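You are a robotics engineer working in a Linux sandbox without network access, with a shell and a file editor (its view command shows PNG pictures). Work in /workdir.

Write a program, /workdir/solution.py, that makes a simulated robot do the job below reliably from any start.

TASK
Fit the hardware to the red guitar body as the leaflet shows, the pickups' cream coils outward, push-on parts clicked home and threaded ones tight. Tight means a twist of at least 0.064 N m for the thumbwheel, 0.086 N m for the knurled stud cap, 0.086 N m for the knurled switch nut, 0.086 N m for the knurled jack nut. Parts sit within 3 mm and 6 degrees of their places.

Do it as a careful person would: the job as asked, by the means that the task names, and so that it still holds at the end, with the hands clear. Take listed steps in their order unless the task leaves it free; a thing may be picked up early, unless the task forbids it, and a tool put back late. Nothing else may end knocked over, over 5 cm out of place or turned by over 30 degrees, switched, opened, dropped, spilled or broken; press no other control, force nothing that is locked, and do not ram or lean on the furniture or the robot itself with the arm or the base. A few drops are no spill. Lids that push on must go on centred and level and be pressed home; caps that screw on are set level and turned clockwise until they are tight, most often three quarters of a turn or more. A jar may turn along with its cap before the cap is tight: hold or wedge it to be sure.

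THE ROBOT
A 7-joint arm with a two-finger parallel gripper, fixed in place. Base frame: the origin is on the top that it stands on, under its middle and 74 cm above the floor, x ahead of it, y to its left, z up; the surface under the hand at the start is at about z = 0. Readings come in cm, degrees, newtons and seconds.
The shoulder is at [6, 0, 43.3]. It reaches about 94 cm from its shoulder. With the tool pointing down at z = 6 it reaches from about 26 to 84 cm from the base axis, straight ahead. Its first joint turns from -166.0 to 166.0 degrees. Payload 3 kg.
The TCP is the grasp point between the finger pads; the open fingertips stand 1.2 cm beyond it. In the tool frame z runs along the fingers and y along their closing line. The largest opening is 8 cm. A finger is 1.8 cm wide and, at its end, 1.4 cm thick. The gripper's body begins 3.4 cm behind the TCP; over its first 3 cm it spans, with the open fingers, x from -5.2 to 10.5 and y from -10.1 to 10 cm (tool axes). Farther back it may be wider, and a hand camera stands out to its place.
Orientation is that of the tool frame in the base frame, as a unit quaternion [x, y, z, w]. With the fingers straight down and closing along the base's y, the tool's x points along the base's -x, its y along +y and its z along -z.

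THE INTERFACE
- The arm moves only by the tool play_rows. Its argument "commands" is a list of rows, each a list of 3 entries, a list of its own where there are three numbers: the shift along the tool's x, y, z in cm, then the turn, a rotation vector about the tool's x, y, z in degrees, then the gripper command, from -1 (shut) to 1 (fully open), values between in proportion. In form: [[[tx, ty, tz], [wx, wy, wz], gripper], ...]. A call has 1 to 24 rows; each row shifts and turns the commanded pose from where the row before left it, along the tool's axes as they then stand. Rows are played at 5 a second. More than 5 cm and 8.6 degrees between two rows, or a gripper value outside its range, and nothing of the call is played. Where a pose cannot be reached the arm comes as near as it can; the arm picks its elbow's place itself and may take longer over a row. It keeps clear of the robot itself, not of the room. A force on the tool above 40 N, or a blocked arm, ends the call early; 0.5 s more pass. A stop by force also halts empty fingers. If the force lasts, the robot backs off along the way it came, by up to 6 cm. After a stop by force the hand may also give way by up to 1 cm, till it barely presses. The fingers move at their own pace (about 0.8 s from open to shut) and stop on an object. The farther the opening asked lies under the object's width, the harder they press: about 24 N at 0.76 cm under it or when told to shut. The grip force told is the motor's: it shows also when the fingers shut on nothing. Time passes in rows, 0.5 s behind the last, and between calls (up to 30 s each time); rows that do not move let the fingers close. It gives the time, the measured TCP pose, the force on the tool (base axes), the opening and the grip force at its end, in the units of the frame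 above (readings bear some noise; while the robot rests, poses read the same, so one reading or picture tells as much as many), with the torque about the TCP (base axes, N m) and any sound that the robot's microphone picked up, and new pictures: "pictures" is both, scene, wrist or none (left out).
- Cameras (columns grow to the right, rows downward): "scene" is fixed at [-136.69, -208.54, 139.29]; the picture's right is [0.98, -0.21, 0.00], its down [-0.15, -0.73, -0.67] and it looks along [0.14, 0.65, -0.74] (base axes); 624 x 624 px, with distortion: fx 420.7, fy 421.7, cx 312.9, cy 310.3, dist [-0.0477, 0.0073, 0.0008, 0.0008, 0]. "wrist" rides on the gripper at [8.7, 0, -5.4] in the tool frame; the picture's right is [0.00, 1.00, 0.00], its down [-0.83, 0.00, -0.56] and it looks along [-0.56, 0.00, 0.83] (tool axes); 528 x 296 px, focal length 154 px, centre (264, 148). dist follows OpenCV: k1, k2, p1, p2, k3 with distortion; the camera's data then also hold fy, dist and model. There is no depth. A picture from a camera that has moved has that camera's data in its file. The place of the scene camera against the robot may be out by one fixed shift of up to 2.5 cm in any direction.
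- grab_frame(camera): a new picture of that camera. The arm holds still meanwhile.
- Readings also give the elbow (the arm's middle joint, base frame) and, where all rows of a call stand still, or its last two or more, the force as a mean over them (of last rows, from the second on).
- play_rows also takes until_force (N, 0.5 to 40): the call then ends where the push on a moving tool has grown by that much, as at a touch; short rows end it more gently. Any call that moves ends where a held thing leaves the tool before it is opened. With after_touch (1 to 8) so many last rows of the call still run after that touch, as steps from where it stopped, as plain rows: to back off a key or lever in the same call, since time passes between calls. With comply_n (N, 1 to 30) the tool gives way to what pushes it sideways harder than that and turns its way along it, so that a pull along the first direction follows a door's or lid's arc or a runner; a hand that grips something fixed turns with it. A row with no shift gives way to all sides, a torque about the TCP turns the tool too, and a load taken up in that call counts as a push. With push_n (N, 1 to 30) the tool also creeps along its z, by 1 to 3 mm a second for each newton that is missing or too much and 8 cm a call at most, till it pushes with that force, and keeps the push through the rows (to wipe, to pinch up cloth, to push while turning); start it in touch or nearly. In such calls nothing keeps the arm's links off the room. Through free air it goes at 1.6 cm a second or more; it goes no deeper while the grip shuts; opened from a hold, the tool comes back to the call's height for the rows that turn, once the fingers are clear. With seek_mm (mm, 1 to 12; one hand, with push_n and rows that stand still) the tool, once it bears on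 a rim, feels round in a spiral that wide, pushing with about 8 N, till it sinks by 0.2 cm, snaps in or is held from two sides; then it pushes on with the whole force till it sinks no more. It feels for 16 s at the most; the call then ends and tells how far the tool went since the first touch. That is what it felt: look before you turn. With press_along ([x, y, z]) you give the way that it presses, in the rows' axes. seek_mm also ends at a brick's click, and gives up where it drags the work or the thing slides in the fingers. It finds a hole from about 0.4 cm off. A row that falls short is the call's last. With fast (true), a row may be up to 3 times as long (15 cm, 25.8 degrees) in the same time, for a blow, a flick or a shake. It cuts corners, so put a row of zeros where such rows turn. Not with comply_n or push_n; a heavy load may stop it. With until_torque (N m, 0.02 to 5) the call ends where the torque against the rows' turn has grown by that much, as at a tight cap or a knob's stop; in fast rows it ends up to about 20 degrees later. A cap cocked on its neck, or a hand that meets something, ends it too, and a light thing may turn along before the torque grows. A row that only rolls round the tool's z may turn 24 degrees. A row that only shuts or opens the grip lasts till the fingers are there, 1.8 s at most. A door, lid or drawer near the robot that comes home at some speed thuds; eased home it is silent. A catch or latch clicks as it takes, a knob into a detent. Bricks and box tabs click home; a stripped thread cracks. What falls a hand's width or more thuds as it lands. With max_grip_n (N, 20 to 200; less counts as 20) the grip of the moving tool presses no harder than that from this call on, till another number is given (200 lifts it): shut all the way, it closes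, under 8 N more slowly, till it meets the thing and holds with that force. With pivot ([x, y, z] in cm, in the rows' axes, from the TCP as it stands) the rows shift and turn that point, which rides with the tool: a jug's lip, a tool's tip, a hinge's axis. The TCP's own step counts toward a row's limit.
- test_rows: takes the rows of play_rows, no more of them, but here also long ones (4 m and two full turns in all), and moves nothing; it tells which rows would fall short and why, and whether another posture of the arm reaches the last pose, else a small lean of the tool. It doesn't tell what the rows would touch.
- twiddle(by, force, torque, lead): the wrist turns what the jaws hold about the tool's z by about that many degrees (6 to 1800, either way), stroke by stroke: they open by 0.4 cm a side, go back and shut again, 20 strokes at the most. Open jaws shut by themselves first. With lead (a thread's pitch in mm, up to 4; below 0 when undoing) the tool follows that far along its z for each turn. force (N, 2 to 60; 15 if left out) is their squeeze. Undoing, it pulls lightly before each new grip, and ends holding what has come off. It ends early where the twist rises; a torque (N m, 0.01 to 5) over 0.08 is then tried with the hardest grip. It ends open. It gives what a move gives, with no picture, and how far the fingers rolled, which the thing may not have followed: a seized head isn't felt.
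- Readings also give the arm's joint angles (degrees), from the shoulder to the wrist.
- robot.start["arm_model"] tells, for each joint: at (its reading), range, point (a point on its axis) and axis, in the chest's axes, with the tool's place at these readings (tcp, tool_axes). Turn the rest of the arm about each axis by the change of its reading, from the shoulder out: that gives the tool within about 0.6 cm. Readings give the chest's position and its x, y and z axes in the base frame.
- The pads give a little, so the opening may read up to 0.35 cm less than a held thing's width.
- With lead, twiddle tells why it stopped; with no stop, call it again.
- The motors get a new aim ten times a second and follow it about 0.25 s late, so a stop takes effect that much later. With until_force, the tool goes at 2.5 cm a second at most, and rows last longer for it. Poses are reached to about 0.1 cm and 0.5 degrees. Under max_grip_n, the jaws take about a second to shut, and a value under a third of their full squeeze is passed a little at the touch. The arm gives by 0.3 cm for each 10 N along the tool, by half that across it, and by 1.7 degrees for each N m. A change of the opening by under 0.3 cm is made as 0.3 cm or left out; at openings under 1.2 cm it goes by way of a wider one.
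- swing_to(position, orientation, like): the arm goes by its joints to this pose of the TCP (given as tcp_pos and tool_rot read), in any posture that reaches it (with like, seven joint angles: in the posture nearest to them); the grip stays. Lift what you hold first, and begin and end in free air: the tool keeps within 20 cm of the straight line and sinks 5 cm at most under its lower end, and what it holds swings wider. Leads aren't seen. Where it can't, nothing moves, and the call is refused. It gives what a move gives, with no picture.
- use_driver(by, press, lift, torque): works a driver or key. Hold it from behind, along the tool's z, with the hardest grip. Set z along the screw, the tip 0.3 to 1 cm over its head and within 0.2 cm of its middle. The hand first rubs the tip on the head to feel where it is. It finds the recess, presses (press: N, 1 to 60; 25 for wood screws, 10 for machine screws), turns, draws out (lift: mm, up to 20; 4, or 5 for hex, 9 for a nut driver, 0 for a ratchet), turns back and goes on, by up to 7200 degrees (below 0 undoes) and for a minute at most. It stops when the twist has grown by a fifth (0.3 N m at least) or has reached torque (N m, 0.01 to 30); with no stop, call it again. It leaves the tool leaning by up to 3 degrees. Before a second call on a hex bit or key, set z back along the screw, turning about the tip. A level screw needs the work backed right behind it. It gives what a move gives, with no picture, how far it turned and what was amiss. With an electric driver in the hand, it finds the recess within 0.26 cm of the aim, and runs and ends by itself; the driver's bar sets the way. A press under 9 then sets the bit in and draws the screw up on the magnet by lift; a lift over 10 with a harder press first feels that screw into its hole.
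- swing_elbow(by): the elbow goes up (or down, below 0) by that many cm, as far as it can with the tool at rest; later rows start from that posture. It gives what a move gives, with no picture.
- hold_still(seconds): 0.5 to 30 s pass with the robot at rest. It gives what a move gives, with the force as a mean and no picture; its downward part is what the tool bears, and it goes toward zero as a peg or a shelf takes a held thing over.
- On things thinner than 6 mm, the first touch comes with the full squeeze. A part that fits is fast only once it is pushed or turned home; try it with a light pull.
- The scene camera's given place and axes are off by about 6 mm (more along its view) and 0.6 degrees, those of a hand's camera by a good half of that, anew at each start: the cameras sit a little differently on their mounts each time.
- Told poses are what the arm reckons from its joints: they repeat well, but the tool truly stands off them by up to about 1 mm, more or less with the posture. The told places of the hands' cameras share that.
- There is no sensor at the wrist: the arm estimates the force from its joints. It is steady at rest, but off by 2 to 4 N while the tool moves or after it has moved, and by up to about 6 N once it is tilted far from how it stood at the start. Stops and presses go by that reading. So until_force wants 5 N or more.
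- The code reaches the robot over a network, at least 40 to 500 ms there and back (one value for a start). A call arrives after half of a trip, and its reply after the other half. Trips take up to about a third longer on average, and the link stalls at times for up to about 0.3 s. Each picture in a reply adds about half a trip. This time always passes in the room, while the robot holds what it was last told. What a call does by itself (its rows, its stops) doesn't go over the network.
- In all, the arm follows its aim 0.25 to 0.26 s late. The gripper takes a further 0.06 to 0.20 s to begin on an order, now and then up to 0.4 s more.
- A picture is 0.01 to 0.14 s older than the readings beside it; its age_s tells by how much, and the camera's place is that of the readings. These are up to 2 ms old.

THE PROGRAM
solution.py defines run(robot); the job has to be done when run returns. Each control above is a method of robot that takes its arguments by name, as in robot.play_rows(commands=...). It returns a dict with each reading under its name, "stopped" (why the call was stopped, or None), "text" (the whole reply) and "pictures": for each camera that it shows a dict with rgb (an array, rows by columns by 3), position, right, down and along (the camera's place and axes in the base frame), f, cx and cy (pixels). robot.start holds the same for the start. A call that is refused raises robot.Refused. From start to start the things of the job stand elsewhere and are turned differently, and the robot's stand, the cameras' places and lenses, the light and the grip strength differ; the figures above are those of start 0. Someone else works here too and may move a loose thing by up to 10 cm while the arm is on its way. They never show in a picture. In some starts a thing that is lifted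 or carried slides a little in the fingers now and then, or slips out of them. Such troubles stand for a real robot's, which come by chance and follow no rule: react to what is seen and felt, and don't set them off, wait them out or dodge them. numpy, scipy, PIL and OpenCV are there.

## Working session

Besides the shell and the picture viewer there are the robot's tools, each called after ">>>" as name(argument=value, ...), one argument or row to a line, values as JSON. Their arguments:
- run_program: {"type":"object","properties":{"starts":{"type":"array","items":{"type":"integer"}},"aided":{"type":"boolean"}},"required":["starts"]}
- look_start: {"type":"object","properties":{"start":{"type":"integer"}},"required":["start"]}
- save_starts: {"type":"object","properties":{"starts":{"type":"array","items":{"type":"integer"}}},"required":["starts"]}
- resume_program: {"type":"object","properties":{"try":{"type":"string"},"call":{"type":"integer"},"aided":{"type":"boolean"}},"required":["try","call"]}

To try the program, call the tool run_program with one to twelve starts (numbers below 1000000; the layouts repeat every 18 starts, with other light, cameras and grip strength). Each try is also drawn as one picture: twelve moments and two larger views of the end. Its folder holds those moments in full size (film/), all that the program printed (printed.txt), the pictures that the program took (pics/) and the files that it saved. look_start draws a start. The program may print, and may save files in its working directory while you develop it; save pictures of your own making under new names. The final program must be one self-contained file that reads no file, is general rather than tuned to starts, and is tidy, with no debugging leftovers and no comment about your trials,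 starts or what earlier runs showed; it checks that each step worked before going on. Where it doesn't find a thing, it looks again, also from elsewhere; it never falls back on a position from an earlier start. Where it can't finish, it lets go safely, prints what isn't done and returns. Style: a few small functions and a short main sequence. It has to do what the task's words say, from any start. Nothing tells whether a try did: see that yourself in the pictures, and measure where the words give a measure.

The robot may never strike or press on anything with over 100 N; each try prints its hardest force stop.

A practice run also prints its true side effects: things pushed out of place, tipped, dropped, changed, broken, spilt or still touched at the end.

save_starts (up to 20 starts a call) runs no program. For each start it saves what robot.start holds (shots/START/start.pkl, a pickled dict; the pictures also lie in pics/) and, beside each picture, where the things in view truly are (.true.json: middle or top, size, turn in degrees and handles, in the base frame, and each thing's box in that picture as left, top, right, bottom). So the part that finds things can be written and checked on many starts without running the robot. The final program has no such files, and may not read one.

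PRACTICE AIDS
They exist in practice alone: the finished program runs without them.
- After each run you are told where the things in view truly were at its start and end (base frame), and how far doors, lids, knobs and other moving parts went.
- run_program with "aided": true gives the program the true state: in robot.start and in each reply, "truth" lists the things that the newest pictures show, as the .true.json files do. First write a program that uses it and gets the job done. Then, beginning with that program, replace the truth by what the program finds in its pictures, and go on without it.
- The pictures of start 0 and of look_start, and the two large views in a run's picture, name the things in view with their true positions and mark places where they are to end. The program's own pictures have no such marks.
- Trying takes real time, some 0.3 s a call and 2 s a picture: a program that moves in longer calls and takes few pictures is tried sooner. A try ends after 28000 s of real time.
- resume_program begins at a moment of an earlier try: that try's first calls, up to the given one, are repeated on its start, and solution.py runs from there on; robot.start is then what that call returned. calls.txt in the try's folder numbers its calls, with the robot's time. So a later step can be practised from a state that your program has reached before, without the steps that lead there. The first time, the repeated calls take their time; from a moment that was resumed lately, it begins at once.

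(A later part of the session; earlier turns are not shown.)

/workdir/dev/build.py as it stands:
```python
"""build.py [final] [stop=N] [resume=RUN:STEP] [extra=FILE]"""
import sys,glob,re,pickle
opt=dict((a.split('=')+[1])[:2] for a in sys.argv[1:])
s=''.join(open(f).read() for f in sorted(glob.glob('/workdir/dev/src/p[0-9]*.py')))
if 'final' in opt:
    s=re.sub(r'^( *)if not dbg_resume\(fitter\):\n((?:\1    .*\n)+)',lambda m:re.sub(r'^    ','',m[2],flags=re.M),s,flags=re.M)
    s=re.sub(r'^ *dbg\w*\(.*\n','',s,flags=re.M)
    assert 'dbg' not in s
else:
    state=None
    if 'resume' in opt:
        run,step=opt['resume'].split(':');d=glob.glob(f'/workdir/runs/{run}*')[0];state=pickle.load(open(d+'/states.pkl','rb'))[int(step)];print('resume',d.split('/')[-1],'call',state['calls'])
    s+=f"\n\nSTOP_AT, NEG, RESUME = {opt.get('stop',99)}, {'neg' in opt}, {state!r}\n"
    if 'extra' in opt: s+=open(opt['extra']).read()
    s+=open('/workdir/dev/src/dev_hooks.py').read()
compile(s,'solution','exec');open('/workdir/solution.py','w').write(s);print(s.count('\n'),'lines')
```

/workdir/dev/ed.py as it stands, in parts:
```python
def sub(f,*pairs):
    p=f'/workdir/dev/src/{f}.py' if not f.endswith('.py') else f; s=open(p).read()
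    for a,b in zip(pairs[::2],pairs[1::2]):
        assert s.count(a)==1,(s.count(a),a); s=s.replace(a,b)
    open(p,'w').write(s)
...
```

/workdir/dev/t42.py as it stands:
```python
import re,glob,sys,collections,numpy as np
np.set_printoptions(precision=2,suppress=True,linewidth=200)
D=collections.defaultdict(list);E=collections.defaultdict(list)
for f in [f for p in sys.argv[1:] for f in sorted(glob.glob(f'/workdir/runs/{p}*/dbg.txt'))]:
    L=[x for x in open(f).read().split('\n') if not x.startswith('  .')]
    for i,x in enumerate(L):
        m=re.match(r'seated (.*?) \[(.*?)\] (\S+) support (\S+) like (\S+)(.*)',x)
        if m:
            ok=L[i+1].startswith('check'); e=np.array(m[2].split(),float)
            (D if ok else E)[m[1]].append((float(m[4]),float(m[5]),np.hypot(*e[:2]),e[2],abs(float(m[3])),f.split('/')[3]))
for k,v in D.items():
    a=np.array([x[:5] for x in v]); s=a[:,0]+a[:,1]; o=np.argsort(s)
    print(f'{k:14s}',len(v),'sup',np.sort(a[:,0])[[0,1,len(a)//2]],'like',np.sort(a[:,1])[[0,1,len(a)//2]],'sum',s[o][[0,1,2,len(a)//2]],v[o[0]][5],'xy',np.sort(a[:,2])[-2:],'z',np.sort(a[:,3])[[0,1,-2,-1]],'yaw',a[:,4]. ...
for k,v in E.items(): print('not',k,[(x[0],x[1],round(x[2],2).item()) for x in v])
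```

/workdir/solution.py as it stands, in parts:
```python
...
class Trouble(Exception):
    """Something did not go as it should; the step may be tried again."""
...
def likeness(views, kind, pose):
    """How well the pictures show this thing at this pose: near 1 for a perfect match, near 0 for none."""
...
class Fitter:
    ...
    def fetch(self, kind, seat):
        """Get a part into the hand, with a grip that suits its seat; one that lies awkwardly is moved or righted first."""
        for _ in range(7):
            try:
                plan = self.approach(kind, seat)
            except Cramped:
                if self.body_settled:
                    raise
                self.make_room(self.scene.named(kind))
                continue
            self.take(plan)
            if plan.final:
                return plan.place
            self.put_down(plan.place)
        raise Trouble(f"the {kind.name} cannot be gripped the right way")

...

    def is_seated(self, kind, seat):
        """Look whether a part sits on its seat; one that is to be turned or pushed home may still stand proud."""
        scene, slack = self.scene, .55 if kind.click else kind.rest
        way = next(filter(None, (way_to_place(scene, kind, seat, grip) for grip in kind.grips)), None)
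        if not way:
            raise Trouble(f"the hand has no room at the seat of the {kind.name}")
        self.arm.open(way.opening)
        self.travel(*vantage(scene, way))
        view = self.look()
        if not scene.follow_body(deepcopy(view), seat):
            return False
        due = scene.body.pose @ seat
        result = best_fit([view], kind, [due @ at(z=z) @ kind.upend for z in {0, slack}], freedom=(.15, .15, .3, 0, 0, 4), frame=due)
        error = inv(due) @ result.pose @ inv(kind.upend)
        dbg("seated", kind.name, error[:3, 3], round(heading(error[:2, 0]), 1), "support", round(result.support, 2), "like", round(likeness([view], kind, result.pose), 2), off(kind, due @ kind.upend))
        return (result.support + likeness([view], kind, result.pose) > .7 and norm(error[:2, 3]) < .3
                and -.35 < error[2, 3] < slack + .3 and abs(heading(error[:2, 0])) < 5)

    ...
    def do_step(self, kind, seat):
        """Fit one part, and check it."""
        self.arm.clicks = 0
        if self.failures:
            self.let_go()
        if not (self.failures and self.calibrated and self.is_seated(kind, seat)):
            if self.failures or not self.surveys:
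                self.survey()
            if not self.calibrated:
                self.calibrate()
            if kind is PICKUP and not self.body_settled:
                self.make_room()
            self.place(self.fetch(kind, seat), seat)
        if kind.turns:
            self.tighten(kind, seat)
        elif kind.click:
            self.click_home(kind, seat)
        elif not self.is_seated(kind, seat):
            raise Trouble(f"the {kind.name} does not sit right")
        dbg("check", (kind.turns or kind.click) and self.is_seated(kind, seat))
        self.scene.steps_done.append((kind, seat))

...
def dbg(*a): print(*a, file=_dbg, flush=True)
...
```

```bash
cd /workdir/dev; python t42.py 038 039 040 041 042 043; grep -l "^check False" /workdir/runs/04[0-3]*/dbg.txt; for f in $(grep -l "^check False" /workdir/runs/04[0-3]*/dbg.txt); do grep -v "^  \." $f | grep -B8 -A3 "^check False" | cut -c1-220; done
```

```text
thumbwheel     68 sup [0.44 0.44 0.55] like [0.44 0.46 0.53] sum [0.91 0.92 0.93 1.1 ] 040_start39 xy [0.11 0.11] z [-0.05 -0.02  0.19  0.19] yaw 0.0
tailpiece      34 sup [0.39 0.41 0.52] like [0.33 0.33 0.45] sum [0.8  0.84 0.84 0.98] 040_start23 xy [0.09 0.1 ] z [-0.27 -0.2   0.04  0.12] yaw 0.6
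stud cap       64 sup [0.41 0.43 0.53] like [0.37 0.42 0.56] sum [0.78 0.95 0.96 1.07] 040_start39 xy [0.07 0.07] z [-0.06 -0.03  0.19  0.2 ] yaw 0.0
bridge         30 sup [0.36 0.49 0.69] like [0.22 0.22 0.37] sum [0.76 0.87 0.88 1.04] 040_start39 xy [0.16 0.19] z [-0.04 -0.02  0.16  0.16] yaw 0.6
pickup         60 sup [0.59 0.59 0.71] like [0.46 0.47 0.63] sum [1.12 1.12 1.19 1.34] 038_start11 xy [0.15 0.2 ] z [-0.12 -0.11  0.05  0.09] yaw 1.1
pickup ring    59 sup [0.45 0.49 0.57] like [0.29 0.35 0.53] sum [0.88 0.94 0.96 1.11] 040_start35 xy [0.14 0.16] z [0.01 0.02 0.19 0.19] yaw 1.0
switch disc    29 sup [0.59 0.61 0.68] like [0.59 0.61 0.66] sum [1.21 1.27 1.28 1.33] 038_start10 xy [0.09 0.14] z [-0.06 -0.05  0.12  0.13] yaw 0.0
switch nut     29 sup [0.35 0.37 0.45] like [0.32 0.36 0.46] sum [0.7  0.74 0.75 0.89] 040_start39 xy [0.15 0.17] z [-0.1  -0.1   0.28  0.32] yaw 0.0
switch tip     28 sup [0.29 0.34 0.51] like [0.4  0.46 0.52] sum [0.79 0.81 0.84 1.  ] 038_start11 xy [0.13 0.16] z [-0.24 -0.15  0.05  0.07] yaw 0.1
jack plate     28 sup [0.59 0.62 0.7 ] like [0.53 0.65 0.86] sum [1.25 1.36 1.42 1.56] 043_start60 xy [0.09 0.12] z [-0.18 -0.18 -0.06 -0.05] yaw 0.9
jack nut       28 sup [0.46 0.46 0.57] like [0.57 0.57 0.63] sum [1.07 1.09 1.1  1.22] 038_start4 xy [0.15 0.15] z [0.02 0.03 0.26 0.27] yaw 0.0
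control plate  28 sup [0.59 0.62 0.7 ] like [0.44 0.46 0.62] sum [1.07 1.11 1.17 1.35] 039_start18 xy [0.13 0.13] z [-0.02 -0.01  0.1   0.15] yaw 0.4
cream knob     56 sup [0.57 0.57 0.64] like [0.64 0.67 0.7 ] sum [1.24 1.24 1.25 1.34] 040_start39 xy [0.09 0.1 ] z [-0.13 -0.12  0.03  0.05] yaw 0.0
black knob     55 sup [0.46 0.46 0.52] like [0.46 0.47 0.57] sum [0.95 1.01 1.01 1.09] 040_start26 xy [0.15 0.15] z [-0.1  -0.1   0.21  0.24] yaw 0.0
not pickup [(0.23, 0.01, 0.17), (0.25, 0.0, 0.13), (0.28, 0.01, 0.1), (0.33, 0.01, 0.12), (0.26, 0.0, 0.07), (0.28, 0.01, 0.0), (0.24, 0.0, 0.01), (0.22, 0.01, 0.09), (0.23, 0.0, 0.07), (0.26, 0.0, 0.13), (0.21, 0.0, 0.04), (0.23, 0.01, 0.12), (0.21, 0.01, 0.09), (0.27, 0.0, 0.13), (0.25, -0.0, 0.1)]
not black knob [(0.19, 0.01, 0.01), (0.18, 0.01, 0.16), (0.24, 0.0, 0.02), (0.22, -0.0, 0.03), (0.14, 0.0, 0.16), (0.21, 0.0, 0.01), (0.21, 0.02, 0.17), (0.22, -0.01, 0.17), (0.19, 0.02, 0.04), (0.17, 0.01, 0.11), (0.21, 0.01, 0.1), (0.15, 0.04, 0.05), (0.23, 0.02, 0.04), (0.19, -0.03, 0.09), (0.18, -0.02, 0.0), (0.22, -0.02, 0.06), (0.16, -0.02, 0.01), (0.23, -0.02, 0.03), (0.23, 0.01, 0.03)]
not pickup ring [(0.59, 0.5, 0.02), (0.48, -0.13, 0.17), (0.4, -0.13, 0.19), (0.47, -0.14, 0.15), (0.35, -0.14, 0.13), (0.57, 0.53, 0.11), (0.57, 0.55, 0.12), (0.61, 0.56, 0.1), (0.56, 0.53, 0.06), (0.57, 0.52, 0.08), (0.4, -0.12, 0.12), (0.34, -0.14, 0.13), (0.25, -0.02, 0.11), (0.34, -0.14, 0.09), (0.34, -0.13, 0.14), (0.32, -0.15, 0.11), (0.67, 0.54, 0.09), (0.39, -0.12, 0.18), (0.38, -0.14, 0.09), (0.37, -0.13, 0.13)]
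not switch tip [(0.24, 0.01, 0.25), (0.41, 0.03, 0.15), (0.21, -0.0, 0.12), (0.11, 0.01, 0.04), (0.24, -0.01, 0.15), (0.32, -0.02, 0.14), (0.28, -0.01, 0.06), (0.3, -0.01, 0.05), (0.26, -0.01, 0.13), (0.35, 0.21, 0.02), (0.35, 0.2, 0.01), (0.23, 0.04, 0.07), (0.25, 0.03, 0.08), (0.26, 0.02, 0.04), (0.32, 0.03, 0.16), (0.39, 0.03, 0.1)]
not thumbwheel [(0.31, 0.0, 0.02), (0.24, 0.0, 0.02), (0.26, 0.0, 0.05), (0.2, 0.0, 0.02), (0.3, 0.0, 0.04), (0.24, 0.0, 0.0)]
not tailpiece [(0.21, 0.07, 0.12), (0.19, 0.07, 0.11), (0.17, 0.07, 0.14), (0.19, 0.08, 0.09), (0.17, 0.07, 0.13), (0.2, 0.07, 0.11), (0.28, 0.06, 0.23), (0.22, 0.05, 0.17)]
not stud cap [(0.27, 0.26, 0.15), (0.34, 0.43, 0.22), (0.3, 0.14, 0.22), (0.44, 0.45, 0.2), (0.24, 0.35, 0.14), (0.32, 0.33, 0.16), (0.27, 0.33, 0.15), (0.27, 0.38, 0.14), (0.26, 0.34, 0.15), (0.26, 0.32, 0.14), (0.27, 0.35, 0.18), (0.11, 0.12, 0.13), (0.2, 0.37, 0.16), (0.12, 0.17, 0.08), (0.25, 0.32, 0.13), (0.13, 0.22, 0.09), (0.22, 0.42, 0.17), (0.14, 0.16, 0.1), (0.52, 0.5, 0.05), (0.28, 0.34, 0.16), (0.26, 0.31, 0.15), (0.25, 0.33, 0.15), (0.37, 0.25, 0.11), (0.2, 0.15, 0.13), (0.36, 0.1, 0.15), (0.41, 0.07, 0.15), (0.3, 0.08, 0.12), (0.34, 0.11, 0.16), (0.4, 0.07, 0.15)]
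not bridge [(0.25, 0.14, 0.09), (0.19, 0.13, 0.06), (0.16, 0.13, 0.07), (0.15, 0.12, 0.04), (0.21, 0.1, 0.13), (0.17, 0.11, 0.09), (0.19, 0.12, 0.04), (0.15, 0.14, 0.05)]
not switch disc [(0.29, 0.01, 0.02), (0.21, 0.01, 0.04), (0.22, 0.01, 0.04), (0.21, 0.01, 0.05)]
not switch nut [(0.32, 0.0, 0.05), (0.31, -0.0, 0.08), (0.4, -0.0, 0.02), (0.25, -0.0, 0.04)]
not jack plate [(0.19, 0.01, 0.01), (0.16, 0.01, 0.04), (0.11, -0.0, 0.05), (0.16, 0.01, 0.04)]
not jack nut [(0.35, 0.06, 0.12), (0.17, 0.11, 0.12), (0.37, 0.02, 0.13)]
not control plate [(0.37, -0.0, 0.07), (0.31, -0.0, 0.06), (0.27, -0.01, 0.1)]
not cream knob [(0.22, 0.01, 0.08), (0.3, 0.01, 0.09), (0.17, 0.02, 0.03), (0.18, 0.02, 0.04), (0.17, 0.02, 0.03), (0.17, 0.01, 0.05)]
/workdir/runs/040_start39/dbg.txt
held 3 [-0.01  0.02 -0.02] [-0.   -0.31  0.  ] support 0.53 | off [-0.02  0.02] foot 0.02 yaw -0.0 tilt 0
body [-0.01  0.  ] 0.01 [-0.1  -0.02  0.04] support 0.39
touch switch nut True False [0.   0.02 0.01]
pressed 0 [0.   0.02 0.01]
body [0.02 0.02] 0.03 [-0.09 -0.01  0.33] support 0.53
twist True 22.0 [ 0.04 -0.03 -0.03]
body [-0.05  0.  ] 0.04 [-0.02 -0.02 -0.49] support 0.52
seated switch nut [-0.06  0.   -0.07] 0.0 support 0.38 like 0.32 | off [0.01 0.02] foot 0.00 yaw -0.0 tilt 0
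check False
==== step 12 switch tip call 738 real 1219
again switch tip 1 1.19 support 0.41 moved [-0.03 -0.07  0.  ] | off [-0.07 -0.03] foot 0.20 yaw -153.8 tilt 85
ends [(27984, 125), (21292, -54)] 135 | off [-0.08 -0.04] foot 0.20 yaw 22.0 tilt 85
```

```bash
cd /workdir/runs; for f in 03[89]*/dbg.txt 04[0-3]*/dbg.txt; do grep -v "^  \." $f | awk -v f=$f '/^seated stud cap/{l=$0; getline n; if (n !~ /^check/) print f, substr(l,1,130), "=>", substr(n,1,40)}'; done | cut -c1-220
```

```text
039_start18/dbg.txt seated stud cap [ 0.15 -0.01 -0.36] 0.0 support 0.27 like 0.26 | off [ 22.19 -16.25] foot 5.40 yaw 0.0 tilt 0 => EMPTY False
039_start18/dbg.txt seated stud cap [ 0.21  0.06 -0.57] 0.0 support 0.34 like 0.43 | off [-8.24  0.57] foot 0.00 yaw -0.0 tilt 0 => EMPTY False
039_start21/dbg.txt seated stud cap [ 0.22 -0.02  0.28] -0.0 support 0.3 like 0.14 | off [ 14.95 -27.12] foot 5.40 yaw -0.0 tilt 0 => EMPTY False
039_start21/dbg.txt seated stud cap [-0.03  0.2  -0.51] -0.0 support 0.44 like 0.45 | off [-8.18  0.41] foot 0.00 yaw 0.0 tilt 0 => EMPTY False
039_start24/dbg.txt seated stud cap [ 0.13  0.04 -0.34] -0.0 support 0.24 like 0.35 | off [ 11.18 -15.05] foot 5.40 yaw -0.0 tilt 0 => EMPTY False
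039_start24/dbg.txt seated stud cap [ 0.04  0.15 -0.42] 0.0 support 0.32 like 0.33 | off [-8.18  0.02] foot 0.00 yaw 0.0 tilt 0 => EMPTY False
039_start24/dbg.txt seated stud cap [-0.01  0.15 -0.4 ] 0.0 support 0.27 like 0.33 | off [-7.35  3.51] foot 0.00 yaw 0.0 tilt 0 => 
039_start24/dbg.txt seated stud cap [-0.03  0.14 -0.39] 0.0 support 0.27 like 0.38 | off [-7.38  3.51] foot 0.00 yaw 0.0 tilt 0 => 
039_start24/dbg.txt seated stud cap [-0.01  0.15 -0.41] -0.0 support 0.26 like 0.34 | off [-7.37  3.51] foot 0.00 yaw 0.0 tilt 0 => 
039_start24/dbg.txt seated stud cap [-0.02  0.14 -0.39] -0.0 support 0.26 like 0.32 | off [-7.36  3.52] foot 0.00 yaw 0.0 tilt 0 => 
039_start24/dbg.txt seated stud cap [-0.01  0.18 -0.46] -0.0 support 0.27 like 0.35 | off [-7.36  3.5 ] foot 0.00 yaw 0.0 tilt 0 => 
039_start25/dbg.txt seated stud cap [ 0.07 -0.11 -0.16] -0.0 support 0.11 like 0.12 | off [-18.01 -22.52] foot 5.40 yaw -0.0 tilt 0 => EMPTY False
039_start25/dbg.txt seated stud cap [ 0.07  0.14 -0.42] 0.0 support 0.2 like 0.37 | off [-5.83  5.78] foot 0.00 yaw -0.0 tilt 0 => EMPTY False
039_start27/dbg.txt seated stud cap [ 0.07 -0.03 -0.16] 0.0 support 0.12 like 0.17 | off [ 28.48 -25.77] foot 5.40 yaw 0.0 tilt 0 => EMPTY False
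039_start27/dbg.txt seated stud cap [ 0.09  0.1  -0.36] -0.0 support 0.25 like 0.32 | off [-8.18  0.3 ] foot 0.00 yaw 0.0 tilt 0 => EMPTY False
039_start32/dbg.txt seated stud cap [ 0.09 -0.02 -0.29] 0.0 support 0.13 like 0.22 | off [ -0.36 -29.36] foot 5.40 yaw 0.0 tilt 0 => EMPTY False
039_start32/dbg.txt seated stud cap [ 0.17  0.01 -0.52] -0.0 support 0.22 like 0.42 | off [-6.12  5.61] foot 0.00 yaw -0.0 tilt 0 => EMPTY False
040_start34/dbg.txt seated stud cap [ 0.09 -0.05 -0.02] 0.0 support 0.14 like 0.16 | off [0.01 0.68] foot -0.20 yaw 0.0 tilt 0 => 
040_start34/dbg.txt seated stud cap [-0.05 -0.02  0.13] -0.0 support 0.52 like 0.5 | off [ 0.04 -0.06] foot -0.10 yaw 0.0 tilt 0 => body [0.02 0.03] -0.01 [-0.1   0.06  0.1
040_start42/dbg.txt seated stud cap [ 0.04  0.16 -0.44] -0.0 support 0.28 like 0.34 | off [-7.45  3.46] foot 0.00 yaw -0.0 tilt 0 => 
040_start42/dbg.txt seated stud cap [ 0.04  0.14 -0.39] 0.0 support 0.26 like 0.31  => 
040_start42/dbg.txt seated stud cap [ 0.04  0.14 -0.39] -0.0 support 0.25 like 0.33 | off [-7.47  3.45] foot 0.00 yaw -0.0 tilt 0 => 
040_start42/dbg.txt seated stud cap [-0.02  0.11 -0.27] 0.0 support 0.37 like 0.25 | off [-0.56  0.35] foot 0.10 yaw -0.0 tilt 127 => 
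040_start42/dbg.txt seated stud cap [ 0.13 -0.01 -0.02] 0.0 support 0.2 like 0.15 | off [-0.57  0.33] foot 0.10 yaw -0.0 tilt 127 => 
043_start57/dbg.txt seated stud cap [0.14 0.05 0.03] 0.0 support 0.36 like 0.1 | off [-0.58  0.03] foot -0.80 yaw 0.0 tilt 6 => 
043_start57/dbg.txt seated stud cap [0.14 0.05 0.01] 0.0 support 0.41 like 0.07 | off [-0.59  0.05] foot -0.80 yaw 0.0 tilt 6 => 
043_start57/dbg.txt seated stud cap [0.08 0.09 0.19] -0.0 support 0.3 like 0.08 | off [-0.58  0.04] foot -0.80 yaw 0.0 tilt 6 => 
043_start57/dbg.txt seated stud cap [0.12 0.11 0.14] 0.0 support 0.34 like 0.11 | off [-0.59  0.06] foot -0.80 yaw 0.0 tilt 6 => 
043_start57/dbg.txt seated stud cap [0.1  0.11 0.13] -0.0 support 0.4 like 0.07 | off [-0.6   0.03] foot -0.80 yaw 0.0 tilt 6 => 
```

```bash
cd /workdir/dev; cp -r src src_c11; cat ed.py; cat > e.py <<'EOF'
from ed import *
sub('p7_job',
'for _ in range(7):\n            try:\n                plan = self.approach', 'for _ in range(12):\n            try:\n                plan = self.approach',
'''    def is_seated(self, kind, seat):
        """Look whether a part sits on its seat; one that is to be turned or pushed home may still stand proud."""''',
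'''    def is_seated(self, kind, seat, least_match):
        """Look whether a part sits on its seat; one that is to be turned or pushed home may still stand proud."""''',
'likeness([view], kind, result.pose) > .7 and', 'likeness([view], kind, result.pose) > least_match and',
'self.calibrated and self.is_seated(kind, seat)):', 'self.calibrated and self.is_seated(kind, seat, .7)):',
'''        elif not self.is_seated(kind, seat):
            raise Trouble(f"the {kind.name} does not sit right")
        dbg("check", (kind.turns or kind.click) and self.is_seated(kind, seat))
''','''        if not self.is_seated(kind, seat, .55):
            raise Trouble(f"the {kind.name} does not sit right")
        dbg("check")
''')
sub('dev_hooks', "f.is_seated(kind, seat))", "f.is_seated(kind, seat, .7))")
EOF
python e.py; python build.py final; python -m pyflakes /workdir/solution.py 2>&1 | head; awk 'length>125 {print length": "FNR}' /workdir/solution.py | sort -rn | wc -l; awk 'length>130 {print length": "FNR}' /workdir/solution.py | sort -rn | wc -l;  awk 'length>120 {print length": "FNR}' /workdir/solution.py | sort -rn | wc -l; python build.py
```

```text
def sub(f,*pairs):
    p=f'/workdir/dev/src/{f}.py' if not f.endswith('.py') else f; s=open(p).read()
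    for a,b in zip(pairs[::2],pairs[1::2]):
        assert s.count(a)==1,(s.count(a),a); s=s.replace(a,b)
    open(p,'w').write(s)
def cut(f,a,b,new):
    p=f'/workdir/dev/src/{f}.py'; s=open(p).read(); i=s.index(a); j=s.index(b,i) if b else len(s)
    open(p,'w').write(s[:i]+new+s[j:])
1637 lines
python3.13: No module named pyflakes
23
11
48
1737 lines
```

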